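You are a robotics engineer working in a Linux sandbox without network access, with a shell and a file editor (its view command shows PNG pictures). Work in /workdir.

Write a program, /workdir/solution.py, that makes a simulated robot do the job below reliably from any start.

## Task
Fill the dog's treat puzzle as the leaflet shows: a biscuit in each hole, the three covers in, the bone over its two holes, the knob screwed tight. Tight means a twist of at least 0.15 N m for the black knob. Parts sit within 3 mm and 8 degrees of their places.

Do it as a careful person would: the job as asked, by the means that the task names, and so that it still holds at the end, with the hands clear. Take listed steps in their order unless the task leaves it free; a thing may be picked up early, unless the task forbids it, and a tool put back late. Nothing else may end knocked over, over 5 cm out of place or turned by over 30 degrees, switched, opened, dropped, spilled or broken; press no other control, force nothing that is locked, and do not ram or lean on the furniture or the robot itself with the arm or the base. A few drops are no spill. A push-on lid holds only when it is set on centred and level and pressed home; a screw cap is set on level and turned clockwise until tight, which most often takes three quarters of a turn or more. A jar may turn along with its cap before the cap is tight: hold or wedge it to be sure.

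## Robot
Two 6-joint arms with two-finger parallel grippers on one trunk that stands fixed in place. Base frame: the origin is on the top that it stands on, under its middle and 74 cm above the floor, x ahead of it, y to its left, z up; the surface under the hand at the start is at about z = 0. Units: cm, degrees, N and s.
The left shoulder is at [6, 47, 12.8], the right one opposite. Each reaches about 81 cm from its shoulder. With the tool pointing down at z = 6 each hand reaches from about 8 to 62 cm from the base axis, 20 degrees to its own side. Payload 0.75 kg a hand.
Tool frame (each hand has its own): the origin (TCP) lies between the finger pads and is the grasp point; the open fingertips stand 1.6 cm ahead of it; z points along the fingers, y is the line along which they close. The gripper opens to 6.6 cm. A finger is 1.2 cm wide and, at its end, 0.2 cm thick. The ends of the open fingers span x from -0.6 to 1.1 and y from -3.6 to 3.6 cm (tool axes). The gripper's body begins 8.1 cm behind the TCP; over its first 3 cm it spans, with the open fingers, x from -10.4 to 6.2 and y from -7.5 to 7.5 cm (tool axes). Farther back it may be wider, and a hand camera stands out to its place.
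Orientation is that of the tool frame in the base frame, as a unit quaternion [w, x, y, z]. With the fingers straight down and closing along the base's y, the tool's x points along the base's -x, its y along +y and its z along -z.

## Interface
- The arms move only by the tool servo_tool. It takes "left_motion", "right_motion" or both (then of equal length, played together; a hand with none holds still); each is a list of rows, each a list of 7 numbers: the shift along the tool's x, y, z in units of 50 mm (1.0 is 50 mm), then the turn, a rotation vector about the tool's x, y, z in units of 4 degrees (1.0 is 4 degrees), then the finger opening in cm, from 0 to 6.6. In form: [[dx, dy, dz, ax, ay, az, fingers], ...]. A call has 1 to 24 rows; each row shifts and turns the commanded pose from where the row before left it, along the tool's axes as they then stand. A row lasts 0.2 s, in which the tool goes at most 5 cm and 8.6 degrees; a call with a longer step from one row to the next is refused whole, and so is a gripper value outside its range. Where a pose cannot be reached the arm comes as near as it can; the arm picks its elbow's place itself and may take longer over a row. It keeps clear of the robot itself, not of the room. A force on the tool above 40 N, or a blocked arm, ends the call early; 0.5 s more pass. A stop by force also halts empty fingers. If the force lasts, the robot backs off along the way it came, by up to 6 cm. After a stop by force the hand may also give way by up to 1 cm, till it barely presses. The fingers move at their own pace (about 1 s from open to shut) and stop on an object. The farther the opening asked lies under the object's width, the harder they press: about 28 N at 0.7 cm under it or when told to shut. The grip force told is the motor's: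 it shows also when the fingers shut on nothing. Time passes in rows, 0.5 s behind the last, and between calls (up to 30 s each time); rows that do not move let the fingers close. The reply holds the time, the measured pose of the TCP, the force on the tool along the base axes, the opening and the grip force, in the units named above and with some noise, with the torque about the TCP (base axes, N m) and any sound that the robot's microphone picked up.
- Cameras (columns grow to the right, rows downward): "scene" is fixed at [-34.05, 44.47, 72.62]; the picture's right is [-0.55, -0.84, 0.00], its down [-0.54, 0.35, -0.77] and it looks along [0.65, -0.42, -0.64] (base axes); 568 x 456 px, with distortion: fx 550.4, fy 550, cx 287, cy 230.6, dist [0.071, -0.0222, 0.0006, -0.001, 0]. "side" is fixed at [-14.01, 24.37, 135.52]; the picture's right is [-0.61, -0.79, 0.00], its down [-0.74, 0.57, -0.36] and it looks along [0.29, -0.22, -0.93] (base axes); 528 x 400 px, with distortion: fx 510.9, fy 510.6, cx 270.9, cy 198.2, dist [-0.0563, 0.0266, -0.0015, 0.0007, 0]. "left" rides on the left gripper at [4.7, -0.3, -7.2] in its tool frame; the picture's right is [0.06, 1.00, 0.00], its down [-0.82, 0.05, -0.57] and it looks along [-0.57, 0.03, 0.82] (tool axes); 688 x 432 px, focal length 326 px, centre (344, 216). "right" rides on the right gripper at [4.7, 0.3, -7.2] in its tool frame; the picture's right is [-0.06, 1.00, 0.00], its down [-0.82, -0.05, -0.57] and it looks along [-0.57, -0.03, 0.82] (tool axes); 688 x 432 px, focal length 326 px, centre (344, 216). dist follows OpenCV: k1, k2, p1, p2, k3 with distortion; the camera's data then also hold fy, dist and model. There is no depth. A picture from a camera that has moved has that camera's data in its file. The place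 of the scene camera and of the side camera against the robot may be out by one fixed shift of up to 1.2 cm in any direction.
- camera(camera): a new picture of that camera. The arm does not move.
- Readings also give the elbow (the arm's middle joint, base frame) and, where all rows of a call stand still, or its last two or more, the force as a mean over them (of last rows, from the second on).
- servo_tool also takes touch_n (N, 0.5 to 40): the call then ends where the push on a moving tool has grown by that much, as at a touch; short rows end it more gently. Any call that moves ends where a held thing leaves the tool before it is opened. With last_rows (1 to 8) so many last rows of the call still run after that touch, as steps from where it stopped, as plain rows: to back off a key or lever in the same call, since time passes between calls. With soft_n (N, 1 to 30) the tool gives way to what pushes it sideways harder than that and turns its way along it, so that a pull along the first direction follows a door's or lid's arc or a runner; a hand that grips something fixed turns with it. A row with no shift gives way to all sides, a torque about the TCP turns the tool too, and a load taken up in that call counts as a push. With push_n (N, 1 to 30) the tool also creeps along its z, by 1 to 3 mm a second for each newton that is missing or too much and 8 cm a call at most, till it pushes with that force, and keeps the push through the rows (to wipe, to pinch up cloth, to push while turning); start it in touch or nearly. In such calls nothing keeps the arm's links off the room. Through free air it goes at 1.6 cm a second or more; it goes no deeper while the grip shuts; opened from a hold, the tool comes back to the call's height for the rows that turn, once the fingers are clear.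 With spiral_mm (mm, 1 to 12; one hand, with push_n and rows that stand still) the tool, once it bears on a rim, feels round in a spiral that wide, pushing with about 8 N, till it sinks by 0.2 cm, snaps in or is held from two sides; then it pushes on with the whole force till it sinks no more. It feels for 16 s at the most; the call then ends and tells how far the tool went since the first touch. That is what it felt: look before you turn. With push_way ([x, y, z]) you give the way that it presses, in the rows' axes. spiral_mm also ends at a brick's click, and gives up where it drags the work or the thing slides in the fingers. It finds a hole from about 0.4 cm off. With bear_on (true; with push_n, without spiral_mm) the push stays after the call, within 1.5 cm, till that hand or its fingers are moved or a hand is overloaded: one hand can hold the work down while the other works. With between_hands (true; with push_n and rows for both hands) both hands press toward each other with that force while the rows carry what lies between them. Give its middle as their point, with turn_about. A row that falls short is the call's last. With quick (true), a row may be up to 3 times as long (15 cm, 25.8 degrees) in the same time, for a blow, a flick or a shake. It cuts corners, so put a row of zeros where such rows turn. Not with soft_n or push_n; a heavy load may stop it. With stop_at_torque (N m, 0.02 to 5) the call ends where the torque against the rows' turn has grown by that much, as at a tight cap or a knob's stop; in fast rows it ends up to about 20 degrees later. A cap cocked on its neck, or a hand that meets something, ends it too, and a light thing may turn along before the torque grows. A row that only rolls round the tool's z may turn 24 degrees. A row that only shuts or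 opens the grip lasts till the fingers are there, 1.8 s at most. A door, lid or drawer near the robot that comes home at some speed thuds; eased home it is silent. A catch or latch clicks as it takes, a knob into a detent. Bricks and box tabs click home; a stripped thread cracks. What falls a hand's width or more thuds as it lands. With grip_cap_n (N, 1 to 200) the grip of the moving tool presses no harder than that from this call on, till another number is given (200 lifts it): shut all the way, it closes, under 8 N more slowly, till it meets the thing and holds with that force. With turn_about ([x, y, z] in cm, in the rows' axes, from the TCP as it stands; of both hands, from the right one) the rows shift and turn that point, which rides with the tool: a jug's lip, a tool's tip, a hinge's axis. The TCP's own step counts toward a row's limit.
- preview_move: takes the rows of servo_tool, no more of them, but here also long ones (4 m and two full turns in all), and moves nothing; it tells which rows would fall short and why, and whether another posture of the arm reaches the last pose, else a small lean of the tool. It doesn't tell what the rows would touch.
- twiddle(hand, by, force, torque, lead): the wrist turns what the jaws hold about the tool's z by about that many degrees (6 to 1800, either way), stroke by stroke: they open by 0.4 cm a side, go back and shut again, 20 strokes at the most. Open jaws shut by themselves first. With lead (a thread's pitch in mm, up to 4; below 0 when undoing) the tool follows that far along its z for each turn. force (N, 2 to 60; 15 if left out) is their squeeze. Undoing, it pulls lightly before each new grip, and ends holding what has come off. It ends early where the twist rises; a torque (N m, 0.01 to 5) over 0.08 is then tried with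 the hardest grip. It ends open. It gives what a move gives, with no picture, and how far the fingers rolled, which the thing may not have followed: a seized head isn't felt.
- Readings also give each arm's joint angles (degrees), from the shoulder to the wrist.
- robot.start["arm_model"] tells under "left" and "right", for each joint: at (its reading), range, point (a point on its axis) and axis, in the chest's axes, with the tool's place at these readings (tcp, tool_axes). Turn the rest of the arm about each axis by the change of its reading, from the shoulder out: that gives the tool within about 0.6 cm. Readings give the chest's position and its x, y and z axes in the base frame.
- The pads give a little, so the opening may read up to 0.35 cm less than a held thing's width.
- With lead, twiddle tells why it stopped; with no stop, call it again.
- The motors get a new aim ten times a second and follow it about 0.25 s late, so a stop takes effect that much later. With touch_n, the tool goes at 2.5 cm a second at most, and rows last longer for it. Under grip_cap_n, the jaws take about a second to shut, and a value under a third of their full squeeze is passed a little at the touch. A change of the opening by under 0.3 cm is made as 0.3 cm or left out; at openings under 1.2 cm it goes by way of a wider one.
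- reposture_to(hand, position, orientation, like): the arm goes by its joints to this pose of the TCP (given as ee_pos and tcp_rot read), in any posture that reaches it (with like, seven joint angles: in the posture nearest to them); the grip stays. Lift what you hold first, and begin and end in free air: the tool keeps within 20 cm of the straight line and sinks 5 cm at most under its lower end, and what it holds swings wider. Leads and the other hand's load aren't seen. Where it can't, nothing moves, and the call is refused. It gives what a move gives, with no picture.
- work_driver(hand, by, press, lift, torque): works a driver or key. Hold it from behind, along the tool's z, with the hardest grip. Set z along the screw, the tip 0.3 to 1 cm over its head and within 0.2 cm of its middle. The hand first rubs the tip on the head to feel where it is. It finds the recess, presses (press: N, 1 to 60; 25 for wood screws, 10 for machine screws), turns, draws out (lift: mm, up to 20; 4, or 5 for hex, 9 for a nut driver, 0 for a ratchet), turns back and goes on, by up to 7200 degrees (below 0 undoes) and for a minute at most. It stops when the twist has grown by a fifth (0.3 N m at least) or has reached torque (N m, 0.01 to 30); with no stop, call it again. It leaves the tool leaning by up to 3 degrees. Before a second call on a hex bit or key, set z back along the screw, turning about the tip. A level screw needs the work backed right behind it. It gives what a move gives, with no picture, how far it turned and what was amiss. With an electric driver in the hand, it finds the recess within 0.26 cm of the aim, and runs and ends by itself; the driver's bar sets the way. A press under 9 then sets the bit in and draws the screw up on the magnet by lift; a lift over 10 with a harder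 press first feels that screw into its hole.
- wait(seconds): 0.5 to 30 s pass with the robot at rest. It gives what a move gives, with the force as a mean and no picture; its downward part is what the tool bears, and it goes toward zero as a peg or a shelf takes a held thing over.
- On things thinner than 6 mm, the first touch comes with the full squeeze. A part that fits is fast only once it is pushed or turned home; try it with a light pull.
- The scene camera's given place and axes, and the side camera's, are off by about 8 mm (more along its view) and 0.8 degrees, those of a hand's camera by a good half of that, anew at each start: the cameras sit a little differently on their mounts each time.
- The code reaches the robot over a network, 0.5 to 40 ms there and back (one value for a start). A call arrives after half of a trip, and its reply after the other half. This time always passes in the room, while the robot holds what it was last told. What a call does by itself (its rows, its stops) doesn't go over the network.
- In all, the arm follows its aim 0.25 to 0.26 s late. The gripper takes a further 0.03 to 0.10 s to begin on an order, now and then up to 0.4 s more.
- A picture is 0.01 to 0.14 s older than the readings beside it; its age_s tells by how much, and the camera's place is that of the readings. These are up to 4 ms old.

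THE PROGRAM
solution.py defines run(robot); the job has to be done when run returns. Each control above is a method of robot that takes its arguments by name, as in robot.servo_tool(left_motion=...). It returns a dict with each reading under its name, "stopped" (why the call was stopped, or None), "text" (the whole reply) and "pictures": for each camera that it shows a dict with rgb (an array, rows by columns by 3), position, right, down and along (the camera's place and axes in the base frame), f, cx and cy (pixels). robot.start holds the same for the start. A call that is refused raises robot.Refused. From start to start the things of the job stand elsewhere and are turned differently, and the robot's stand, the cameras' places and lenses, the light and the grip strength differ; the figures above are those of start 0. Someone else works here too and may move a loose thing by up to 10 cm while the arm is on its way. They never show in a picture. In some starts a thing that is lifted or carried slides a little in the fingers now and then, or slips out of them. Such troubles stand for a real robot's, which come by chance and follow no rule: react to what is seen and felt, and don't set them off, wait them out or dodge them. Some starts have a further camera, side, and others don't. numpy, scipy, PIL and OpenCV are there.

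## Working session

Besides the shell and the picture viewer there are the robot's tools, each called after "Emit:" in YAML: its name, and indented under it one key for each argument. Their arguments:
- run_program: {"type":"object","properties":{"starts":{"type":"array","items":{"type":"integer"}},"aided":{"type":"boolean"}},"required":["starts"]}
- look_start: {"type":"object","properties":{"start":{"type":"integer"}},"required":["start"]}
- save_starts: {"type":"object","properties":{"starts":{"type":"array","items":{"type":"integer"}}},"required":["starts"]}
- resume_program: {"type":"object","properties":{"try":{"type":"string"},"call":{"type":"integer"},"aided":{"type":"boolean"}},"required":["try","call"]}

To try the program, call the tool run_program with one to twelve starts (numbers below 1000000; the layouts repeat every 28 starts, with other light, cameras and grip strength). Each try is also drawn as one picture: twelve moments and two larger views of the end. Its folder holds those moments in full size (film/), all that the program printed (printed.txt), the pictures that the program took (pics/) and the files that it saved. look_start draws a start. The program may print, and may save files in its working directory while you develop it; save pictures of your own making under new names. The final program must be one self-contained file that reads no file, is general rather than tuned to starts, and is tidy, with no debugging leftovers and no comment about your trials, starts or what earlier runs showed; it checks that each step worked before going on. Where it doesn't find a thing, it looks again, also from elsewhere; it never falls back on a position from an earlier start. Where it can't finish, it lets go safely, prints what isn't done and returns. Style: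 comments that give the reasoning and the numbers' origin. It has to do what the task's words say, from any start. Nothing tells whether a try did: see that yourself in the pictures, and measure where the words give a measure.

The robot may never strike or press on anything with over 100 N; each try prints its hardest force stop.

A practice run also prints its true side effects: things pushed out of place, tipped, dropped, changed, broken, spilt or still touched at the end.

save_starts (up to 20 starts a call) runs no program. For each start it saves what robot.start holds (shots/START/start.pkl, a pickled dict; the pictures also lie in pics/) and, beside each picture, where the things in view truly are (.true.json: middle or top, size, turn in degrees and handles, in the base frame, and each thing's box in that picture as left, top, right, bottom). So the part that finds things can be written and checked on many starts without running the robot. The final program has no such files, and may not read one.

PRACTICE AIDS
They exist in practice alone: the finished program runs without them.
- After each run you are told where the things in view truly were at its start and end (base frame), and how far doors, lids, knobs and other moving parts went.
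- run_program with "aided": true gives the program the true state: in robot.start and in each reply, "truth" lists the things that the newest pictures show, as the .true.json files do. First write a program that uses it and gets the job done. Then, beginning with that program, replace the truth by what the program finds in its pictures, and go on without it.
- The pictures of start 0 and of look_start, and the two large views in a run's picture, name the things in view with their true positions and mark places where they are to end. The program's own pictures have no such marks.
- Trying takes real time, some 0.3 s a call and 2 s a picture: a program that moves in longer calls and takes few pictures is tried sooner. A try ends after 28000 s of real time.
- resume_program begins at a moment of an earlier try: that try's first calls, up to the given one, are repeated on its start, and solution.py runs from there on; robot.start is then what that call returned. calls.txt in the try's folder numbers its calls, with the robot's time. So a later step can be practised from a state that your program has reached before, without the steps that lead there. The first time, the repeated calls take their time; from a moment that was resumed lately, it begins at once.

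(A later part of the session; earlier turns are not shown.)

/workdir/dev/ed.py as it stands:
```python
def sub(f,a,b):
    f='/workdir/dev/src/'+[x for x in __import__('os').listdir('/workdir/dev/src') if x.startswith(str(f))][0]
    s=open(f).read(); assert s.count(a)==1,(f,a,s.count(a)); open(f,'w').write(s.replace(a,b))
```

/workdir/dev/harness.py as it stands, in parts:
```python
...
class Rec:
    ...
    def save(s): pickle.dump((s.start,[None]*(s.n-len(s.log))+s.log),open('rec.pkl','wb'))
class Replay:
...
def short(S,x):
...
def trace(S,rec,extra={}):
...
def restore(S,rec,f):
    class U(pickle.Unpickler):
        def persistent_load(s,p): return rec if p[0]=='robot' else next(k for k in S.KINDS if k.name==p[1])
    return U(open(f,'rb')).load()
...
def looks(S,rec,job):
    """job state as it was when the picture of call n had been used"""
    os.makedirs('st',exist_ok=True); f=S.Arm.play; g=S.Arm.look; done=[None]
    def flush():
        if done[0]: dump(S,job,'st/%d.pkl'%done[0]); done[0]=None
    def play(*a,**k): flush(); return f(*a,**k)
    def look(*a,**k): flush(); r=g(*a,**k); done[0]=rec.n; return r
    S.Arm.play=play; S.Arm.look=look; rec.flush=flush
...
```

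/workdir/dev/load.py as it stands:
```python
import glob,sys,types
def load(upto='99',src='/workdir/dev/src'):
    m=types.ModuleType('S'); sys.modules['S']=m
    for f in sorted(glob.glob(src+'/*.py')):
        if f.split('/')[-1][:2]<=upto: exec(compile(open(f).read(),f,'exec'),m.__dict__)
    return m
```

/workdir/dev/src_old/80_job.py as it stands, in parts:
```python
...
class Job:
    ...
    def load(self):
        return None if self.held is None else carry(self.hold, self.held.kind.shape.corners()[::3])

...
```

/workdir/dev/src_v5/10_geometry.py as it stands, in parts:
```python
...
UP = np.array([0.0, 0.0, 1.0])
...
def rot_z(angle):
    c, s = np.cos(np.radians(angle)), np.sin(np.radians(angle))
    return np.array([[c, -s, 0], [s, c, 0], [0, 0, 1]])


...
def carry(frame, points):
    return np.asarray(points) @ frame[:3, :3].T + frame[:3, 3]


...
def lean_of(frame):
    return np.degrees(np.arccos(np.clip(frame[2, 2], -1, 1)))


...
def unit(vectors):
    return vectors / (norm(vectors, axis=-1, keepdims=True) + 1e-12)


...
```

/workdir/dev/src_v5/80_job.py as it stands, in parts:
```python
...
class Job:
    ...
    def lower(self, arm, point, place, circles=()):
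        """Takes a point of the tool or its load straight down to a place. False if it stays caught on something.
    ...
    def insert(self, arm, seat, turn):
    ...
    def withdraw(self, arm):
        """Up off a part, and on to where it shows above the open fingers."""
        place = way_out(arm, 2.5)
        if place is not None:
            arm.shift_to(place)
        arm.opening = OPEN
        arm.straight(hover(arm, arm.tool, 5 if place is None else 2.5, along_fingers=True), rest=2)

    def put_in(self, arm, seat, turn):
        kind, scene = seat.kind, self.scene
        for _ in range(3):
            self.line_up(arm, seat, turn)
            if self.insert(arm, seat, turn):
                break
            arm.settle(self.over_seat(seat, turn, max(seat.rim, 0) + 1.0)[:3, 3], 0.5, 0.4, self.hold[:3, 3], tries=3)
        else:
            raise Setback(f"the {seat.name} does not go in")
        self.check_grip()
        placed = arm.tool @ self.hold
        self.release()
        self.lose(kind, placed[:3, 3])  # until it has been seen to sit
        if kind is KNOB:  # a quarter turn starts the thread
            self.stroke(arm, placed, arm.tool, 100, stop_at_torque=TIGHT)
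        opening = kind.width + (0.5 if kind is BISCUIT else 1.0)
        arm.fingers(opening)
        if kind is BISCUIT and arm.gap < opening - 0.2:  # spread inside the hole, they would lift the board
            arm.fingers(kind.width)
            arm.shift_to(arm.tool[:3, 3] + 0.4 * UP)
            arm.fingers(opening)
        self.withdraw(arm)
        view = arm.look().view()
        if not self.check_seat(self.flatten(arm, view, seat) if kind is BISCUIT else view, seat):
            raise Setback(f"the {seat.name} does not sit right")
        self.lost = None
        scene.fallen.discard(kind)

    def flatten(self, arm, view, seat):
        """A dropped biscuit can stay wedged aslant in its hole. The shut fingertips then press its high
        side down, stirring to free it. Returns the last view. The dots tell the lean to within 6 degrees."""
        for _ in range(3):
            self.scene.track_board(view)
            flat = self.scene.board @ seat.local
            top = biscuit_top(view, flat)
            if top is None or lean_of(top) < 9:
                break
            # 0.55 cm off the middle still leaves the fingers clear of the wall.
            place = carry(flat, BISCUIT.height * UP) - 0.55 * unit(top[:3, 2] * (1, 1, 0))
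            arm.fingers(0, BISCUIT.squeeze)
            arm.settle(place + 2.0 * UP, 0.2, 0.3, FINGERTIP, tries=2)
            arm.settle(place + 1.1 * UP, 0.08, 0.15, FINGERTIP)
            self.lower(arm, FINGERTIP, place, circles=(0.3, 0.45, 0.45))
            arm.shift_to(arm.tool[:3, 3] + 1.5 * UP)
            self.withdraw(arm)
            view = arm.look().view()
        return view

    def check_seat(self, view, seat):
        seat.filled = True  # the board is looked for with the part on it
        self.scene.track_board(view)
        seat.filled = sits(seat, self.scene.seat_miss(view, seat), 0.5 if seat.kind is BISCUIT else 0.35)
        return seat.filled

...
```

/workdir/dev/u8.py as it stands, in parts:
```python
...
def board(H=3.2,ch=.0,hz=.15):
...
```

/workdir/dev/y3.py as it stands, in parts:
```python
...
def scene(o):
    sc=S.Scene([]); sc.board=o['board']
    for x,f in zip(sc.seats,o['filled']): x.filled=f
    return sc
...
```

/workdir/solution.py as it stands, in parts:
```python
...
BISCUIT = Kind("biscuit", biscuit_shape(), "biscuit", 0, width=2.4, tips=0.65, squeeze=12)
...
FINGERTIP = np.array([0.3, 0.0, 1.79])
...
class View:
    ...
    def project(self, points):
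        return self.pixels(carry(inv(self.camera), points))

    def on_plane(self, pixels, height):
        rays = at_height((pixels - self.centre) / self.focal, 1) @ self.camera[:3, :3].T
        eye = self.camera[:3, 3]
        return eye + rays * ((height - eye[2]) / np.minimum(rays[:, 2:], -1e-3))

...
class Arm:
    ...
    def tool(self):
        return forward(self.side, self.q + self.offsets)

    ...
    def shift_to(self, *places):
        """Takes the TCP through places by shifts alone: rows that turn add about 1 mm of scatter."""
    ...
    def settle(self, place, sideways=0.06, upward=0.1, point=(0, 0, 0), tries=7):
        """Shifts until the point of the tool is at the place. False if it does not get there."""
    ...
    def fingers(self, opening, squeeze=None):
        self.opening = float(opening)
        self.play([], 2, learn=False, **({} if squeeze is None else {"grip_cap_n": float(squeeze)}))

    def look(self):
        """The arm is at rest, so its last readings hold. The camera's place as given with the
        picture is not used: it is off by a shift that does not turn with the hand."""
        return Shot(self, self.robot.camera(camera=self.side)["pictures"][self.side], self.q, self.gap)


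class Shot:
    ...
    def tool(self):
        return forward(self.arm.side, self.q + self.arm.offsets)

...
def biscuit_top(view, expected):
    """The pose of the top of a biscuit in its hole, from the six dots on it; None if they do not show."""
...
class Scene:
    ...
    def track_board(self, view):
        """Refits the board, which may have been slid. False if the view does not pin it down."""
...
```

```bash
cd /workdir; cat dev/src/25_things.py; cat dev/src/40_arm.py
```

```text
FIRM = 200  # as a cap on the grip force: none, which leaves about 28 N


class Kind:
    """A sort of loose part and how it is gripped.

    colour: the map in which it is looked for. period: the turn after which it looks and fits the
    same (0 if round). width: what the fingers close on. tips: how high over its underside the
    fingertips end. squeeze: the grip force in N.
    """

    def __init__(self, name, shape, colour, period, width, tips, squeeze):
        self.name, self.shape, self.colour, self.period = name, shape, colour, period
        self.width, self.tips, self.squeeze = width, tips, squeeze
        self.height = shape.corners()[:, 2].max()
        self.radius = norm(shape.corners()[:, :2], axis=1).max()
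        self.footprint = cv2.contourArea(cv2.convexHull(shape.corners()[:, :2].astype(np.float32)))

    def lowest(self, placed):
        return carry(placed, self.shape.corners())[:, 2].min()

    def likenesses(self):
        """The turns that leave the part as it is; for a round one, every 10 degrees."""
        return np.arange(0, 360, self.period or 10)


def cover_kind(name, colour, plate, period):
    """A bevelled plate with a wooden handle; the fingers take the handle's 2.1 cm head."""
    shape = Shape().solid(colour, plate, [(0.08, 0), (0, 0.08), (0, 0.8), (0.1, 0.9)], 48, creases=(2,))
    shape.solid(None, circle(0.6, count=12), [(0, 0.9), (0, 1.92)], 0)
    shape.solid("wood", circle(1.05), [(0, 1.92), (0, 3.1), (0.3, 3.4)], 24, creases=(1, 2))
    return Kind(name, shape, colour, period, width=2.1, tips=1.7, squeeze=FIRM)


def bone_shape():
    shape = Shape().solid("white", rectangle(6.4, 1.8), [(0, 0), (0, 1.6)], 90, creases=(1,))
    shape.mark(circle(0.63), 1.6, 20)
    for lobe in rectangle(6.4, 1.2):
        shape.solid("white", circle(1.5, lobe, 24), [(0, 0), (0, 1.6)], 20, creases=(1,))
    return shape


def knob_shape():
    shape = Shape().solid(None, circle(1.2, count=18), [(0, 0), (0, 0.67)], 0)
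    return shape.solid("black", circle(1.59), [(0, 0.67), (0, 1.78), (0.29, 2.1)], 36, creases=(1, 2))


def biscuit_shape():
    profile = [(0.13, 0), (0, 0.13), (0, 1.31), (0.13, 1.5)]
    return Shape().solid("biscuit", circle(1.2), profile, 32, creases=(2, 3))


# A biscuit is held by its upper part, as there is no room for fingers beside it in a hole.
BISCUIT = Kind("biscuit", biscuit_shape(), "biscuit", 0, width=2.4, tips=0.65, squeeze=12)
ROUND_COVER = cover_kind("round cover", "red", circle(2.6), 0)
SQUARE_COVER = cover_kind("square cover", "blue", rectangle(2.4, 2.4), 90)
TRIANGLE_COVER = cover_kind("triangle cover", "green", blunt_triangle(2.0, 2.95), 120)
BONE = Kind("bone", bone_shape(), "white", 180, width=3.6, tips=0.5, squeeze=FIRM)
KNOB = Kind("knob", knob_shape(), "black", 0, width=3.2, tips=0.75, squeeze=FIRM)
BISCUIT_DOTS = at_height(circle(0.55, count=6), 0)
KINDS = (ROUND_COVER, SQUARE_COVER, TRIANGLE_COVER, BONE, KNOB, BISCUIT)

# The board's frame has its origin in the middle of the top face, x along its length and y
# towards the stud. Holes and recesses have a 0.15 cm chamfer.
BOARD_HALF = np.array([14.5, 9.5])
BOARD_TOP = 3.5
RECESS_DEPTH = 0.8
HOLE_DEPTH = 2.45
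PLAIN_HOLES = ((-4.8, 5.0), (4.8, 5.0))
STUD = (0.0, 5.0)
STUD_HEIGHT = 2.9
THREAD_START = 2.33  # the knob slides down to here
PITCH = 0.125  # an M8 thread
RECESSES = {ROUND_COVER: ((-9.2, -4.2), circle(2.7)),
            SQUARE_COVER: ((0.0, -4.2), rectangle(2.5, 2.5)),
            TRIANGLE_COVER: ((9.2, -4.8), blunt_triangle(2.1, 3.05))}


def board_shape():
    quarters = [circle(1.8, corner, 16)[np.arange(4 * k, 4 * k + 5) % 16]
                for k, corner in enumerate(rectangle(*BOARD_HALF - 1.8))]
    shape = Shape().solid("wood", np.vstack(quarters), [(0, -3.2), (0, 0)], 130, creases=(1,))
    for hole in PLAIN_HOLES:
        shape.mark(circle(1.5, hole), -0.15, 28)
    for centre, outline in RECESSES.values():
        shape.mark(outline + centre, -0.15, 32).mark(circle(1.5, centre), -RECESS_DEPTH, 24, cone=1.0)
    for sign in (-1, 1):  # the two printed paws
        paw = upright(11.2 * sign, 4.95, 0, -20 * sign)
        blots = [(circle(1) * (0.68, 0.62), 12)]
        blots += [(circle(1) * (0.28, 0.37) + toe, 6)
                  for toe in ((0.42, 1.47), (-0.42, 1.47), (1.07, 0.81), (-1.07, 0.81))]
        for loop, count in blots:
            shape.mark(carry(paw, at_height(loop, 0))[:, :2], 0, count)
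    return shape.solid(None, circle(0.57, STUD, 10), [(0, 0), (0, STUD_HEIGHT)], 0)


BOARD = board_shape()

# The leaflet is an A3 sheet on a stand. Its frame lies on the table under the middle of the
# sheet's lower edge, with x pointing away from the reader.
SHEET_WIDTH, SHEET_BACK, SHEET_TOP = 42, 13.5, 26.5
LEAFLET = Shape().solid(None, np.array([[0, 0], [19.3, 0], [SHEET_BACK, SHEET_TOP]]),
                        [(0, -SHEET_WIDTH / 2), (0, SHEET_WIDTH / 2)], 0)
LEAFLET_UPRIGHT = pose(rot_x(90))

# The fingers in the tool frame, as the hand cameras show them: (x, y beyond the gap, z).
FINGER_OUTLINE = np.array([[1.72, 2.16, -2.7], [0.82, 0.18, 1.79], [0.82, 0.0, 1.79],
                           [-0.17, 0.0, 1.79], [-1.9, 0.48, -3.0]])
FINGER_HULL = np.array([[0.82, 0.0, 1.79], [-0.17, 0.0, 1.79], [0.82, 0.2, 1.79], [-0.17, 0.2, 1.79],
                        [1.0, 0.6, 0.85], [-0.5, 0.6, 0.85], [1.2, 1.0, -0.1], [-0.85, 1.0, -0.1],
                        [1.4, 1.4, -1.0], [-1.2, 1.4, -1.0], [1.8, 2.3, -3.0], [-1.9, 2.3, -3.0],
                        [2.3, 3.6, -5.0], [-2.6, 3.6, -5.0]])
FINGERTIP = np.array([0.3, 0.0, 1.79])
PAD = np.array([0.3, 0.0, 1.39])  # middle of the grip, 0.4 cm behind the fingertips
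OPEN = 6.6


def both_fingers(points, gap):
    return [(points + (0, gap / 2, 0)) * (1, sign, 1) for sign in (1, -1)]


def finger_shape(gap):
    shape = Shape()
    for sign, (back, outer, near, far, root) in zip((1, -1), both_fingers(FINGER_OUTLINE, gap)):
        shape.finger_edge(0.6 * back + 0.4 * outer, outer, (0, sign, 1), 14)
        shape.finger_edge(near, far, (0, -sign, 0), 6).finger_edge(far, root, (0, -sign, 0), 16)
    return shape


def finger_screens(gap):
    """Two convex pieces per finger that cover what it hides, out to the picture's border."""
    inner = np.array([[-2.98, 0.78, -6.0]])
    wedge = np.vstack([FINGER_OUTLINE, inner])
    flank = np.vstack([FINGER_OUTLINE[:1], inner, FINGER_OUTLINE[:1] + (0, 9, 0), inner + (0, 9, 0)])
    return both_fingers(wedge, gap) + both_fingers(flank, gap)


def gripper_body():
    """Points on the gripper's body, as the robot's description gives it, and on the wrist.
    The robot itself keeps the ends of the fingers' rail 3 cm farther off than that."""
    rim = along_loop(rectangle(8.3, 7.5) + (-2.1, 0), 20)[0]
    rim = np.vstack([rim, rectangle(8.3, 7.5) + (-2.1, 0), rectangle(4, 4), rectangle(2.5, 10.5)])
    wrist = [at_height(circle(5.0, count=8), z) for z in (-17, -21, -25)]
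    return np.vstack([at_height(rim, -8.1), at_height(rim, -13.0)] + wrist)


GRIPPER_BODY = gripper_body()
# ---------------------------------------------------------------------------
# Moving an arm exactly, although its joints are soft and their readings are off.
# ---------------------------------------------------------------------------


class Setback(Exception):
    """A step did not work out; it is tried afresh from what can be seen then."""


class Stuck(Exception):
    """The job cannot be finished."""


def camera_pose(picture):
    left, _, right = np.linalg.svd(np.c_[picture["right"], picture["down"], picture["along"]])
    return pose(left @ right, picture["position"])


def steps_between(first, second, length=3.0, turn=6.0):
    """Poses on the straight way, the second included; 3 cm and 6 degrees fit in a row."""
    step = step_between(first, second)
    count = int(np.ceil(max(norm(step[:3]) / length, norm(step[3:]) / turn, 1e-6)))
    return [nudged(first, step * k / count) for k in range(1, count)] + [second]


class Arm:
    """One arm. Poses given to and by it are true ones: calibration is applied inside.

    A joint only follows once its aim is ahead by more than its friction band, so its lag
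    (aim less reading) is middle + PLAY or middle - PLAY after moving up or down. The middle
    depends on the load and is kept up to date from every move.
    """

    # Half widths of the bands in degrees, a little under those of slow sweeps to and fro:
    # falling short is put right by the next step, while overshooting would hunt.
    PLAY = np.array([0.24, 0.7, 0.45, 0.1, 0.1, 0.25])
    # The middles under the arm's own weight, and how the lags scatter from pose to pose.
    SAG = np.array([0, -0.7, -0.5, 0, -0.1, 0])
    SCATTER = np.array([0.25, 0.9, 0.8, 0.2, 0.35, 0.3])

    def __init__(self, robot, side):
        self.robot, self.side = robot, side
        self.signs = np.array([-1, 1, 1, -1, 1, -1]) if side == "left" else np.ones(6)  # of the joints' readings
        self.offsets = np.zeros(6)
        self.opening = OPEN
        self.shunned = []  # poses at which the present step has failed
        self._read(robot.start)
        self._reset_aim()
        self.given_mount = inv(self.read_pose) @ camera_pose(robot.start["pictures"][side])
        self.mount = self.given_mount
        self.balance = white_balance(robot.start["pictures"][side])

    def _read(self, reply):
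        w, x, y, z = reply[self.side + "_tcp_rot"]
        self.read_pose = pose(Rotation.from_quat([x, y, z, w]).as_matrix(), reply[self.side + "_ee_pos"])
        # The joints are read to 0.1 degrees, the TCP's place to 0.1 mm. The third reading is always 0.
        q = np.delete(reply[self.side + "_joint angles"], 2) * self.signs
        rates = point_rates(self.side, q)
        miss = self.read_pose[:3, 3] - forward(self.side, q)[:3, 3]
        self.q = q + rates.T @ np.linalg.solve(rates @ rates.T + 0.04 * np.eye(3), miss)
        self.force = np.array(reply[self.side + "_force"])
        self.gap = reply[self.side + "_finger_gap"]
        self.torque = np.array(reply[self.side + "_wrist_torque"])

    @property
    def tool(self):
        return forward(self.side, self.q + self.offsets)

    def joints_for(self, tool, spare=1.0):
        """The readings at which the hand truly has this pose; None if that is out of reach.
        spare scales the margins, which plans need to be wider than the moves that follow them."""
        q = backward(self.side, tool)
        if q is None:
            return None
        q = q - self.offsets
        # The elbow is straight at 11 degrees and the wrist at 0; close to that the arm gets inexact.
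        bent = q[2] > 11 + 13 * spare and q[4] > 12 * spare
        return q if bent and (q > JOINT_LOW + 5 * spare).all() and (q < JOINT_HIGH - 5 * spare).all() else None

    def play(self, aims, rest=0, learn=True, **options):
        """Sends the aims (poses as the motors read them) as rows, and then rest still rows.
        learn: the load on the joints is a lasting one, so that their lag is worth keeping.
        True if all was played, False after a stop at the asked torque; other stops are setbacks."""
        rows, last = [], self.aim
        for aim in aims:
            for between in steps_between(last, aim, 4.8, 8.2):
                step = step_between(last, between)
                rows.append((between, [*map(float, step / (5, 5, 5, 4, 4, 4)), self.opening]))
                last = between
        rows += [(last, [0.0] * 6 + [self.opening])] * rest
        before = self.q
        for first in range(0, len(rows), 24):
            chunk = rows[first:first + 24]
            try:
                reply = self.robot.servo_tool(**{self.side + "_motion": [row for _, row in chunk]}, **options)
            except self.robot.Refused as refusal:
                raise Setback(f"the {self.side} arm refused to move: {refusal}") from None
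            self.aim = chunk[-1][0]
            self._read(reply)
            if reply["stopped"] or "out of reach" in reply["text"] or "now the measured" in reply["text"]:
                self._reset_aim()
                if "torque grew" in (reply["stopped"] or ""):
                    return False
                raise Setback(f"the {self.side} arm was stopped: {reply['stopped'] or 'out of reach'}")
        if learn:
            self._correct_aim(self.q - before)
            self._learn_lag(self.q - before)
        return True

    def _reset_aim(self):
        """The robot does not tell its aim. At the start and after a stop, the hand hangs under it by about its sag."""
        self.middle = self.SAG
        self.aim = self.first_aim = forward(self.side, self.q + self.SAG)
        self.aim_variance = np.diag(np.square([0.6, 0.6, 0.6, 1.0, 1.0, 1.0]))

    def _correct_aim(self, change):
        """Rows are steps, so an error in the first aim stays in all later ones, as one shift and turn.
        A Kalman filter draws it from the lags after long moves, which end in free air."""
        def corrected(step):
            return nudged(self.first_aim, step) @ inv(self.first_aim) @ self.aim

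        aimed = [backward(self.side, corrected(step)) for step in np.vstack([np.zeros(6), 0.01 * np.eye(6)])]
        if abs(change).max() < 5 or any(q is None or abs(q - self.q).max() > 10 for q in aimed):
            return
        rates = (np.array(aimed[1:]) - aimed[0]).T / 0.01
        gain = self.aim_variance @ rates.T @ inv(rates @ self.aim_variance @ rates.T + np.diag(self.SCATTER**2))
        self.aim = corrected(gain @ (self.q + self.SAG + self.PLAY * np.clip(change, -1, 1) - aimed[0]))
        self.aim_variance -= gain @ rates @ self.aim_variance

    def _learn_lag(self, change):
        aimed = backward(self.side, self.aim)
        if aimed is None:
            return
        lag = aimed - self.q
        edge = lag - np.sign(change) * self.PLAY
        middle = np.where((abs(change) > 0.25) & (self.PLAY > 0.2), edge, self.middle)
        # Against something that blocks it, the aim must not run ever farther ahead: 2 degrees are about 25 N.
        self.middle = np.clip(np.clip(middle, lag - self.PLAY, lag + self.PLAY), self.SAG - 2, self.SAG + 2)

    def follow(self, tools, rest=0, **options):
        """Goes through true poses, each joint aimed ahead by its lag."""
        aims, q = [], self.q
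        for tool in tools:
            goal = self.joints_for(tool, spare=0.3)
            if goal is None:
                raise Setback(f"a pose is out of the {self.side} arm's reach")
            aims.append(forward(self.side, goal + self.middle + self.PLAY * np.clip((goal - q) / 0.3, -1, 1)))
            q = goal
        return self.play(aims, rest, **options)

    def bend_elbow(self):
        """An elbow that is about straight could give either way as the hand draws in.
        Swinging the fingers inwards about the wrist decides it for the right way."""
        if self.q[2] < 18:
            swing = np.array([0, -0.5, 1, 0, 0, 0])
            self.play([forward(self.side, self.q + bend * swing) for bend in range(6, 31, 6)])

    def straight(self, tool, length=2.0, rest=0):
        self.follow(steps_between(self.tool, tool, length), rest)

    def shift_to(self, *places):
        """Takes the TCP through places by shifts alone: rows that turn add about 1 mm of scatter."""
        aim, q, aims, goals = self.aim, self.q, [], [self.tool[:3, 3]]
        for place in places:
            goals += list(np.linspace(goals[-1], place, int(np.ceil(norm(place - goals[-1]) / 0.6 + 1e-6)) + 1)[1:])
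        for goal in goals[1:]:
            for _ in range(80):  # the aim is drawn on, by half steps, until the joints would have followed
                aimed = backward(self.side, aim)
                if aimed is None:  # at the very end of the reach it takes turns to stay inside it
                    self.follow([pose(self.tool[:3, :3], goal) for goal in goals[1:]])
                    return
                after = np.clip(q, aimed - self.middle - self.PLAY, aimed - self.middle + self.PLAY)
                short = goal - forward(self.side, after + self.offsets)[:3, 3]
                if norm(short) < 0.01:
                    break
                aim = moved(aim, 0.5 * short)
            aims.append(aim)
            q = after
        self.play(aims)

    def settle(self, place, sideways=0.06, upward=0.1, point=(0, 0, 0), tries=7):
        """Shifts until the point of the tool is at the place. False if it does not get there."""
        for attempt in range(tries + 1):
            short = place - carry(self.tool, point)
            if norm(short[:2]) < sideways and abs(short[2]) < upward:
                return True
            if attempt < tries:
                self.shift_to(self.tool[:3, 3] + short)
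        return False

    def fingers(self, opening, squeeze=None):
        self.opening = float(opening)
        self.play([], 2, learn=False, **({} if squeeze is None else {"grip_cap_n": float(squeeze)}))

    def look(self):
        """The arm is at rest, so its last readings hold. The camera's place as given with the
        picture is not used: it is off by a shift that does not turn with the hand."""
        return Shot(self, self.robot.camera(camera=self.side)["pictures"][self.side], self.q, self.gap)


class Shot:
    """A picture with the readings that go with it, to be viewed under the latest calibration."""

    def __init__(self, arm, picture, q, gap):
        self.arm, self.picture, self.q, self.gap = arm, picture, q, gap

    def tool(self):
        return forward(self.arm.side, self.q + self.arm.offsets)

    def view(self):
        view = View(self.picture, self.tool() @ self.arm.mount, self.arm.balance)
        return view.hiding([carry(self.tool(), screen) for screen in finger_screens(self.gap)], margin=3)
```

```bash
cd /workdir/dev; export OMP_NUM_THREADS=1; timeout 560 python c11.py 045 046 042 2>&1 | tail -50; cat loader.py; sed -n 1,200p harness.py
```

```text
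336 0.01(0.07) 0.08(0.11) 0.05(0.09) 0.10(0.10) 0.16(0.10)
337 0.05(0.09) 0.06(0.13) 0.12(0.06) 0.00(0.09) 0.06(0.07)
338 0.11(0.09) 0.04(0.11) 0.07(0.12) 0.01(0.04) 0.18(0.17)
339 0.06(0.07) 0.15(0.15) 0.06(0.09) 0.10(0.02) 0.14(0.07)
340 0.08(0.09) 0.10(0.06) 0.07(0.18) 0.10(0.07) 0.06(0.10)
341 0.06(0.05) 0.21(0.18) 0.09(0.09) 0.05(0.04) 0.10(0.15)
342 0.10(0.14) 0.05(0.00) 0.08(0.14) 0.22(0.10) 0.15(0.22)
343 0.03(0.10) 0.08(0.12) 0.04(0.09) 0.06(0.09) 0.24(0.24)
344 0.11(0.15) 0.10(0.08) 0.07(0.03) 0.06(0.03) 0.13(0.15)
345 0.08(0.04) 0.07(0.09) 0.13(0.10) 0.05(0.16) 0.10(0.09)
346 0.08(0.09) 0.08(0.06) 0.04(0.14) 0.25(0.21) 0.08(0.06)
347 0.14(0.14) 0.12(0.05) 0.12(0.19) 0.15(0.14) 0.21(0.26)
320 0.07(0.12) 0.08(0.09) 0.07(0.08) 0.14(0.15) 0.09(0.12)
322 0.06(0.09) 0.04(0.05) 0.11(0.03) 0.20(0.25) 0.24(0.17)
325 0.14(0.10) 0.02(0.12) 0.16(0.14) 0.06(0.11) 0.05(0.02)
406 0.14(0.16) 0.11(0.05) 0.09(0.09) 0.13(0.13) none none 0.05(0.15)
409 0.01(0.14) 0.09(0.07) 0.06(0.10) 0.07(0.02) 0.04(0.02)
412 0.08(0.13) 0.07(0.08) 0.07(0.18) 0.03(0.05) 0.10(0.07)
406 0.04(0.09) 0.10(0.05) 0.07(0.11) 0.08(0.07) 0.09(0.04)
409 0.03(0.05) 0.15(0.12) 0.07(0.04) 0.06(0.02) 0.09(0.02)
500 0.12(0.16) 0.05(0.05) 0.08(0.11) 0.05(0.04) 0.07(0.08)
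501 0.04(0.07) 0.09(0.08) 0.06(0.06) 0.14(0.20) 0.06(0.14)
502 0.15(0.16) 0.09(0.06) 0.03(0.03) 0.05(0.05) 0.18(0.16)
503 0.03(0.02) 0.07(0.15) 0.08(0.05) 0.04(0.07) 0.02(0.09)
504 0.08(0.09) 0.07(0.06) 0.08(0.10) 0.03(0.07) 0.12(0.14)
t95 0.05(0.06) 0.13(0.12) 0.23(0.33) 0.06(0.07) 0.06(0.04)
[14 54 32 19  4  4  3  0  0  0  0]
343 169 0 seen [0.18 0.16] true [0.12 0.21] short [0.06 0.06] tilt 24 [ 2.3 -4.3  1.8]
346 137 0 seen [-0.24 -0.08] true [-0.19 -0.09] short [0.06 0.03] tilt 1 [ 0.7 -1.3  3.3]
322 153 0 seen [0.24 0.04] true [0.16 0.06] short [ 0.05 -0.04] tilt 16 [ 2.9 -2.4  2. ]
import sys
sys.path.insert(0,'/workdir/dev')
import harness
def run(robot): harness.main(robot)
"""dev only: logs all replies, traces the job's steps, replays offline"""
import sys,pickle,time,traceback,functools,copy,os,json
import numpy as np,cv2
np.set_printoptions(precision=2,suppress=True,linewidth=250)
STD=('time_s','left_','right_','chest','taken','left joints allow','right joints allow','stops so far')
class Rec:
    def __init__(s,robot): s._r=robot; s.start=robot.start; s.Refused=robot.Refused; s.log=[]; s.n=0; s.t=0; s.truth=robot.start.get('truth'); s.npic=0
    def __getattr__(s,name):
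        def call(**kw):
            o=getattr(s._r,name)(**kw); s.n+=1; s.t=o.get('time_s',s.t); s.truth=o.get('truth',s.truth); r=dict(o)
            if o.get('pictures'):
                s.npic+=1; r['pictures']={k:{**v,'rgb':cv2.imencode('.png',v['rgb'],[cv2.IMWRITE_PNG_COMPRESSION,1])[1]} for k,v in o['pictures'].items()}
            s.log.append((name,kw,r)); ex=[l for l in o['text'].split('\n') if l and not l.startswith(STD)]
            if ex or o.get('stopped'): print('   ! call',s.n,name,o.get('stopped'),ex)
            return o
        return call
    def save(s): pickle.dump((s.start,[None]*(s.n-len(s.log))+s.log),open('rec.pkl','wb'))
class Replay:
    class Refused(Exception): pass
    def __init__(s,d): s.start,s.log=pickle.load(open(d+'/rec.pkl','rb')); s.i=sum(x is None for x in s.log); s.d=d
    def __getattr__(s,name):
        def call(**kw):
            if s.i>=len(s.log): raise SystemExit('end of log')
            n,k,o=s.log[s.i]; s.i+=1
            if n!=name: raise SystemExit('diverged at %d'%s.i)
            o=dict(o)
            if o.get('pictures'): o['pictures']={k:{**v,'rgb':cv2.imdecode(v['rgb'],1)} for k,v in o['pictures'].items()}
            return o
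        return call
def short(S,x):
    if isinstance(x,np.ndarray): return '[%.2f %.2f %.2f|%.1f %.1f]'%(*x[:3,3],S.yaw_of(x),S.lean_of(x)) if x.shape==(4,4) else str(x) if x.size<7 else 'arr'
    if isinstance(x,(float,np.floating)): return '%.2f'%x
    if isinstance(x,S.Arm): return x.side[0].upper()
    if isinstance(x,S.Thing): return x.kind.name+short(S,x.pose)
    if isinstance(x,(S.Kind,S.Seat)): return x.name
    if isinstance(x,S.Fit): return 'fit%s s%.2f n%d'%(short(S,x.pose),x.score,x.count)
    if isinstance(x,S.Move): return 'move(%.1f %s tilt %.0f turn %d)'%(x.cost,x.arm and x.arm.side,np.degrees(np.arcsin(x.grip[2,0]))*-1 if x.grip is not None else 0,x.turn)+short(S,x.goal)
    if isinstance(x,(tuple,list)): return '('+' '.join(short(S,a) for a in x[:6])+')'
    if isinstance(x,(bool,np.bool_,int,str,type(None))): return str(x)
    return '_'
def trace(S,rec,extra={}):
    depth=[0]
    def wrap(cls,name,pre=True,post=None):
        f=getattr(cls,name,None)
        if f is None: return
        @functools.wraps(f)
        def g(*a,**k):
            head=' '*depth[0]+name+' '+' '.join(short(S,x) for x in a[1:])
            if pre: print('#%d t%.0f %s'%(rec.n,rec.t,head))
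            depth[0]+=1; n0=rec.n; t0=time.process_time()
            try: r=f(*a,**k)
            except S.Setback as e:
                if not getattr(e,'told',0): e.told=1; print('#%d SETBACK in %s: %s'%(rec.n,name,e))
                raise
            finally: depth[0]-=1
            if post or not pre: print('#%d   %s -> %s %s'%(rec.n,head if not pre else ' '*depth[0]+name,short(S,r),post(a,r,rec.n-n0,time.process_time()-t0) if post else ''))
            return r
        setattr(cls,name,g)
    def hold(a,r,n,t):
        j=a[0]; P=a[1].tool()@j.hold; tr=[x for x in (rec.truth or []) if j.held.kind.name.split()[0] in x['name'].replace('round dog','') and np.linalg.norm(np.array(x['centre'][:2])-P[:2,3])<3]
        return 'hold %s axis %s at %s %s'%(j.hold[:3,3],j.hold[:3,2]*57.3,short(S,P),[(x['centre'],x['yaw'],x['tilt']) for x in tr] or '')
    J=S.Job
    for n in 'calibrate search see_board take line_up put_in put_down set_aside tighten examine inspect find_lost'.split(): wrap(J,n)
    wrap(S,'plan_fetch',False,lambda a,r,n,t:'cpu %.1f'%t); wrap(S,'locate_fallen',False,lambda a,r,n,t:'cpu %.1f'%t); wrap(J,'twist',False); wrap(J,'sight',False); wrap(J,'measure_hold',False,hold); wrap(J,'lower',False,lambda a,r,n,t:'%d calls miss %s F %s'%(n,a[3]-S.carry(a[1].tool,a[2]),a[1].force)); wrap(S,'biscuit_top',False)
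    wrap(S.Arm,'settle',False,lambda a,r,n,t:'%d calls miss %s'%(n,a[1]-S.carry(a[0].tool,a[4] if len(a)>4 else np.zeros(3)))); wrap(S.Arm,'fingers',False,lambda a,r,n,t:'gap %.2f'%a[0].gap)
    wrap(S.Scene,'track_board',False,lambda a,r,n,t:short(S,a[0].board)); wrap(S.Scene,'see_leaflet',False,lambda a,r,n,t:short(S,a[0].leaflet)+' %.0f'%a[0].leaflet_votes.max())
    wrap(S.Calibration,'solve',False,lambda a,r,n,t:'n %d cost %.1f'%(len(a[0].boards),a[0].cost)); wrap(J,'insert',False)
    wrap(J,'check_seat',False); wrap(S.Scene,'seat_miss',False); wrap(J,'wind_back',False)
    F=S.Arm.follow
    def follow(a,*x,**k):
        if sys._getframe(1).f_code.co_name=='shift_to': print('#%d FALLBACK in shift_to from %s q %s'%(rec.n,sys._getframe(2).f_code.co_name,a.q))
        return F(a,*x,**k)
    S.Arm.follow=follow
    f=S.Scene.enter
    def enter(s,kind,placed,*a,**k):
        n=len(s.loose); r=f(s,kind,placed,*a,**k)
        if len(s.loose)>n: print('#%d    new %s %s'%(rec.n,kind.name,short(S,placed)))
        return r
    S.Scene.enter=enter
def dump(S,job,f):
    if hasattr(job.scene.leaflet_votes,'max') and job.calibrated: job.scene.leaflet_votes=0
    class P(pickle.Pickler):
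        def persistent_id(s,o):
            if isinstance(o,S.Kind): return ('kind',o.name)
            if isinstance(o,(Rec,Replay)): return ('robot',)
    P(open(f,'wb')).dump(job)
def restore(S,rec,f):
    class U(pickle.Unpickler):
        def persistent_load(s,p): return rec if p[0]=='robot' else next(k for k in S.KINDS if k.name==p[1])
    return U(open(f,'rb')).load()
def checkpoints(S,rec,d):
    os.makedirs(d,exist_ok=True)
    for n in ('fill','put_in','tighten','free_hands'):
        def mk(f):
            def g(job,*a,**k):
                if not os.path.exists(f'{d}/{rec.n}.pkl') or isinstance(rec._r,Replay): dump(S,job,f'{d}/{rec.n}.pkl')
                return f(job,*a,**k)
            return g
        setattr(S.Job,n,mk(getattr(S.Job,n)))
def looks(S,rec,job):
    """job state as it was when the picture of call n had been used"""
    os.makedirs('st',exist_ok=True); f=S.Arm.play; g=S.Arm.look; done=[None]
    def flush():
        if done[0]: dump(S,job,'st/%d.pkl'%done[0]); done[0]=None
    def play(*a,**k): flush(); return f(*a,**k)
    def look(*a,**k): flush(); r=g(*a,**k); done[0]=rec.n; return r
    S.Arm.play=play; S.Arm.look=look; rec.flush=flush
def resume(robot,run,n,fn,out='out.txt'):
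    if out: sys.stdout=open(out,'w',buffering=1)
    from load import load
    S=load(); rec=Rec(robot); rec.n=n; trace(S,rec); job=restore(S,rec,f'/workdir/runs/{run}/ck/{n}.pkl'); t=time.time()
    if not isinstance(robot,Replay): checkpoints(S,rec,'ck'); looks(S,rec,job)
    try: fn(S,rec,job)
    except SystemExit as e: print('exit',e)
    except Exception: traceback.print_exc(file=sys.stdout)
    print('calls',rec.n,'pics',rec.npic,'wall %.0f cpu %.0f'%(time.time()-t,time.process_time()))
    if not isinstance(robot,Replay): rec.flush(); rec.save()
    return S,rec,job
def main(robot,after=None,out='out.txt',new=False):
    if out: sys.stdout=open(out,'w',buffering=1)
    from load import load
    if not isinstance(robot,Replay): os.system('cp -r /workdir/dev/src .')
    S=load(src=robot.d+'/src') if isinstance(robot,Replay) and not new else load(); rec=Rec(robot); trace(S,rec); t=time.time(); job=S.Job(rec)
    if not isinstance(robot,Replay): checkpoints(S,rec,'ck'); looks(S,rec,job)
    if after: after(S,rec,job)
    S.Job.__new__=lambda c,*a:job if a else object.__new__(c); S.Job.__init__=lambda s,r:None
    W=S.Job.work
    def work(j):
        try: W(j)
        except Exception: traceback.print_exc(file=sys.stdout); raise
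    S.Job.work=work
    try: S.run(rec)
    except SystemExit as e: print('exit',e)
    except Exception: traceback.print_exc(file=sys.stdout)
    print('calls',rec.n,'pics',rec.npic,'wall %.0f cpu %.0f'%(time.time()-t,time.process_time()))
    if not isinstance(robot,Replay): rec.flush(); rec.save()
    return S,rec,job
```

```bash
cd /workdir/dev; cp -r src src_v6; cat ed.py; cat loader_exp.py; grep -n "def on_plane" -A8 src/30_vision.py; grep -n "def seat_miss" -A22 src/60_scene.py; grep -n "def way_out" -A22 src/70_plan.py
```

```text
def sub(f,a,b):
    f='/workdir/dev/src/'+[x for x in __import__('os').listdir('/workdir/dev/src') if x.startswith(str(f))][0]
    s=open(f).read(); assert s.count(a)==1,(f,a,s.count(a)); open(f,'w').write(s.replace(a,b))
import sys
sys.path.insert(0,'/workdir/dev')
from exp import run
67:    def on_plane(self, pixels, height):
68-        rays = at_height((pixels - self.centre) / self.focal, 1) @ self.camera[:3, :3].T
69-        eye = self.camera[:3, 3]
70-        return eye + rays * ((height - eye[2]) / np.minimum(rays[:, 2:], -1e-3))
71-
72-    def hiding(self, solids, margin=2):
73-        """The same view with the convex solids (corners in the base frame) masked out."""
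74-        other = copy.copy(self)
75-        other.free = self.free.copy()
267:    def seat_miss(self, view, seat):
268-        """The fit of the seat's part, relative to where it should be."""
269-        kind = seat.kind
270-        shape = kind.shape.above(1.2 if kind is BISCUIT else 0.7) if seat.local[2, 3] < 0 else kind.shape
271-        expected = self.board @ (upright(*STUD, THREAD_START) if kind is KNOB else seat.local)
272-        if kind is BISCUIT:
273-            top = biscuit_top(view, expected)
274-            if top is not None:
275-                miss = inv(expected) @ top
276-                return Fit(miss @ upright(0, 0, -kind.height, -yaw_of(miss)), score=1.0)
277-            # Without the dots its colour must show, as the rim of an empty hole could pass for its outline.
278-            face = np.vstack([circle(radius, count=12) for radius in (0.2, 0.4, 0.6, 0.8)])
279-            pixels = view.project(carry(expected, at_height(face, kind.height)))
280-            if np.median(pick_pixels(view.maps[kind.colour], pixels[None])) < 0.45:
281-                return Fit(np.eye(4))
282-        depth = 0.15 if kind in RECESSES else 0.5  # a recess's edge could pass for that of a nearer cover
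283-        fit = fit_shape(view, shape, expected, [0.3, 0.3, depth, 6, 6, 5 if kind.period else 0.1])
284-        return Fit(inv(expected) @ fit.pose, fit.score, fit.count)
285-
286-    def see_leaflet(self, view):
287-        """Adds a view's votes for where the leaflet stands. Each square cm of table that the sheet
288-        would hide counts for that pose if it looks pale, and twice against it if it looks green."""
289-        yaws, xs, ys = np.arange(-39, 40, 3), np.arange(30, 70), np.arange(-70, 70)  # in the leaflet's axes
43:def way_out(arm, rise):
44-    """The place raised as straight as can be reached, keeping to the slot between the fingers."""
45-    tool = arm.tool
46-    ways = sorted((tool[:3, :3] @ rot_y(angle) @ -UP for angle in range(-60, 61, 2)), key=lambda way: -way[2])
47-    places = (tool[:3, 3] + rise * way / way[2] for way in ways if way[2] > 0.6)
48-    return next((place for place in places if arm.joints_for(pose(tool[:3, :3], place)) is not None), None)
49-
50-
51-def hover(arm, tool, rise, along_fingers=False):
52-    """The pose raised, and drawn towards the shoulder as far as that takes to reach it."""
53-    raised = moved(tool, rise * (tool[:3, 2] / tool[2, 2] if along_fingers else UP))
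54-    inward = unit((SHOULDER[arm.side] - tool[:3, 3]) * (1, 1, 0))
55-    options = (moved(raised, distance * inward) for distance in np.arange(0, 12, 0.5))
56-    return next((option for option in options if arm.joints_for(option) is not None), raised)
57-
58-
59-def way_up(arm, tool):
60-    """The shift for a rise of 1 cm: along the fingers where they point in under the shoulder's bulge."""
61-    back, away = tool[:3, 2] / tool[2, 2], (tool[:3, 3] - SHOULDER[arm.side]) * (1, 1, 0)
62-    return back if norm(away) < 16 and back @ away > 0 else UP
63-
64-
65-def room_at_shoulder(arm, tool):
```

```bash
cd /workdir/dev; cat > /tmp/e.py <<'EOF'
import sys; sys.path.insert(0,'/workdir/dev')
from ed import sub
s=open('/workdir/dev/src/80_job.py').read()
a=s.index('    def flatten(self'); b=s.index('    def check_seat(self')
new='''    def true_up(self, arm, view, seat):
        """A dropped biscuit can stay wedged aslant in its hole, or land by the wall, 3 mm off the middle.
        The shut fingertips then press its high side down, stirring to free it, or draw it in by its top.
        Returns the last view. The dots tell the lean to within 6 degrees and the place to within 0.6 mm."""
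        for _ in range(4):
            self.scene.track_board(view)
            flat = self.scene.board @ seat.local
            top, middle = biscuit_top(view, flat), carry(flat, BISCUIT.height * UP)
            if top is None:
                break
            astray = view.on_plane(view.project(top[None, :3, 3]), middle[2])[0] - middle
            if lean_of(top) > 9:  # 0.55 cm off the middle still leaves the fingers clear of the wall
                place = middle - 0.55 * unit(top[:3, 2] * (1, 1, 0))
                self.point_at(arm, place)
                self.lower(arm, FINGERTIP, place, circles=(0.3, 0.45, 0.45))
            elif norm(astray) > 0.23:
                self.point_at(arm, middle + astray)
                self.lower(arm, FINGERTIP, middle + astray - 0.3 * UP)
                arm.settle(carry(arm.tool, FINGERTIP) - astray, 0.06, 0.3, FINGERTIP, tries=3)
            else:
                break
            arm.shift_to(arm.tool[:3, 3] + 1.5 * UP)
            self.withdraw(arm)
            view = arm.look().view()
        return view

    def point_at(self, arm, place):
        """Shuts the fingers and brings their tips to 1.1 cm over the place, which is still above the hole."""
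        arm.fingers(0, BISCUIT.squeeze)
        arm.settle(place + 2.0 * UP, 0.2, 0.3, FINGERTIP, tries=2)
        arm.settle(place + 1.1 * UP, 0.08, 0.15, FINGERTIP)

'''
open('/workdir/dev/src/80_job.py','w').write(s[:a]+new+s[b:])
sub(80,'self.flatten(arm','self.true_up(arm')
EOF
python /tmp/e.py
cat > exp.py <<'EOF'
import sys,json,numpy as np,harness
def run(robot):
    sys.stdout=open('out.txt','w',buffering=1)
    from load import load
    run,n,name=json.load(open('/workdir/dev/exp.json'))
    S=load(); rec=harness.Rec(robot); rec.n=n; harness.trace(S,rec); job=harness.restore(S,rec,f'/workdir/runs/{run}/st/{n}.pkl')
    harness.looks(S,rec,job)
    seat=next(s for s in job.scene.seats if s.name==name)
    arm=min(job.arms,key=lambda a:np.linalg.norm(a.tool[:3,3]-(job.scene.board@seat.local)[:3,3]))
    for a in job.arms:
        if not hasattr(a,'first_aim'): a.first_aim=a.aim; a.aim_variance=np.diag(np.square([.6,.6,.6,1,1,1]))
    def meas(tag,view=None):
        view=view or arm.look().view(); job.scene.track_board(view); flat=job.scene.board@seat.local; top=S.biscuit_top(view,flat); mid=S.carry(flat,1.5*S.UP)
        off=None if top is None else view.on_plane(view.project(top[None,:3,3]),mid[2])[0]-mid
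        print('RES',tag,off,None if top is None else '%.2f lean %.0f'%(np.linalg.norm(off),S.lean_of(top)),harness.short(S,job.scene.board)); return view,off,mid
    try:
        v,off,mid=meas('first')
        for k in range(5):
            v,off,mid=meas('trued',job.true_up(arm,v,seat))
            if k==4 or off is None: break
            d=S.rot_z(40+100*k)@np.array([.32,0,0]); job.point_at(arm,mid+off); job.lower(arm,S.FINGERTIP,mid+off-.3*S.UP)
            arm.settle(S.carry(arm.tool,S.FINGERTIP)+d-off,.06,.3,S.FINGERTIP,tries=3); print('F',arm.force)
            arm.shift_to(arm.tool[:3,3]+1.5*S.UP); job.withdraw(arm); v,off,mid=meas('spoilt to %s'%d)
    except Exception:
        import traceback; traceback.print_exc(file=sys.stdout)
    rec.flush(); rec.save()
EOF
grep -n "seat_miss _ .*biscuit" ../runs/045_start322/out.txt ../runs/042_start346/out.txt ../runs/042_start343/out.txt | cut -c1-150; grep -n "def rot_" src/10_geometry.py; cp loader_exp.py ../solution.py
```

```text
../runs/045_start322/out.txt:84:#64     seat_miss _ biscuit under the round cover -> fit[-0.01 0.15 -0.10|0.0 3.4] s1.00 n0 
../runs/045_start322/out.txt:109:#88     seat_miss _ biscuit under the square cover -> fit[0.12 0.01 -0.12|-0.0 4.9] s1.00 n0 
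../runs/045_start322/out.txt:134:#110     seat_miss _ biscuit under the triangle cover -> fit[-0.12 -0.01 0.05|0.0 1.5] s1.00 n0 
../runs/045_start322/out.txt:160:#132     seat_miss _ first biscuit under the bone -> fit[-0.26 0.12 0.08|0.0 4.9] s1.00 n0 
../runs/045_start322/out.txt:185:#153     seat_miss _ second biscuit under the bone -> fit[-0.16 -0.17 -0.04|0.0 3.8] s1.00 n0 
../runs/042_start346/out.txt:86:#67     seat_miss _ biscuit under the round cover -> fit[0.05 -0.03 -0.11|0.0 1.6] s1.00 n0 
../runs/042_start346/out.txt:111:#89     seat_miss _ biscuit under the square cover -> fit[-0.03 0.04 -0.05|-0.0 0.1] s1.00 n0 
../runs/042_start346/out.txt:136:#113     seat_miss _ biscuit under the triangle cover -> fit[-0.00 0.01 -0.00|0.0 1.6] s1.00 n0 
../runs/042_start346/out.txt:161:#137     seat_miss _ first biscuit under the bone -> fit[-0.13 -0.27 -0.02|0.0 1.5] s1.00 n0 
../runs/042_start346/out.txt:186:#163     seat_miss _ second biscuit under the bone -> fit[-0.10 0.17 0.18|-0.0 2.6] s1.00 n0 
../runs/042_start343/out.txt:84:#60     seat_miss _ biscuit under the round cover -> fit[0.09 0.10 -0.18|0.0 2.5] s1.00 n0 
../runs/042_start343/out.txt:109:#85     seat_miss _ biscuit under the square cover -> fit[-0.01 0.15 -0.05|-0.0 3.5] s1.00 n0 
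../runs/042_start343/out.txt:134:#110     seat_miss _ biscuit under the triangle cover -> fit[0.17 0.06 0.22|0.0 6.0] s1.00 n0 
../runs/042_start343/out.txt:159:#140     seat_miss _ first biscuit under the bone -> fit[-0.11 -0.01 0.08|-0.0 1.3] s1.00 n0 
../runs/042_start343/out.txt:184:#169     seat_miss _ second biscuit under the bone -> fit[-0.32 -0.01 0.13|0.0 0.5] s1.00 n0 
21:def rot_x(angle):
26:def rot_y(angle):
31:def rot_z(angle):
36:def rot_from_vector(vector):
```

```bash
cd /workdir/dev; echo '["045_start322",153,"second biscuit under the bone"]' > exp.json; sed -n 150,156p ../runs/045_start322/calls.txt | cut -c1-160
```

```text
150 213.9 s servo_tool
151 215.4 s servo_tool
152 216.8 s servo_tool
153 216.8 s camera
154 219.4 s servo_tool
155 219.5 s camera
156 221.1 s servo_tool
```

Emit:
resume_program:
  try: "045_start322"
  call: 153
  aided: true

```text
start 322: the program ran to its end; ended at 340 s after 101 calls; force stops 0; side effects: none; picture: runs/048_start322/film.png
truly, at the start (base frame, cm): treat puzzle board middle [25.3, 12.3, 3.2], turned -92.0 degrees; round dog biscuit middle [18.2, 44.9, 0.8], turned -94.0 degrees; round dog biscuit middle [16.9, 39.7, 0.8], turned 126.0 degrees; round dog biscuit middle [6.0, 19.8, 0.8], turned -153.0 degrees; round dog biscuit middle [12.6, 32.4, 0.8], turned -23.0 degrees; round dog biscuit middle [21.5, 33.0, 0.8], turned -85.0 degrees; round cover middle [10.5, 13.1, 1.7], turned 176.0 degrees; square cover middle [24.4, -24.4, 1.7], turned 12.0 degrees; triangle cover middle [29.2, -13.7, 1.7], turned -51.0 degrees; wooden bone middle [24.8, 44.4, 0.8], turned -90.0 degrees; black knob middle [5.8, -25.3, 1.1], turned -6.0 degrees
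truly, at the end (base frame, cm): treat puzzle board middle [25.3, 12.3, 3.2], turned -92.0 degrees; round dog biscuit middle [30.7, 17.0, 1.8], turned -134.0 degrees; round dog biscuit middle [30.1, 7.4, 1.8], turned 105.0 degrees; round dog biscuit middle [20.2, 3.3, 1.8], turned -133.0 degrees; round dog biscuit middle [21.5, 21.6, 1.8], turned -14.0 degrees; round dog biscuit middle [21.1, 12.4, 1.8], turned -105.0 degrees; round cover middle [10.5, 13.1, 1.7], turned 176.0 degrees; square cover middle [24.4, -24.4, 1.7], turned 12.0 degrees; triangle cover middle [29.2, -13.7, 1.7], turned -51.0 degrees; wooden bone middle [24.8, 44.4, 0.8], turned -90.0 degrees; black knob middle [5.8, -25.3, 1.1], turned -6.0 degrees; leaflet middle [56.1, 13.4, 13.3], turned -88.0 degrees
```

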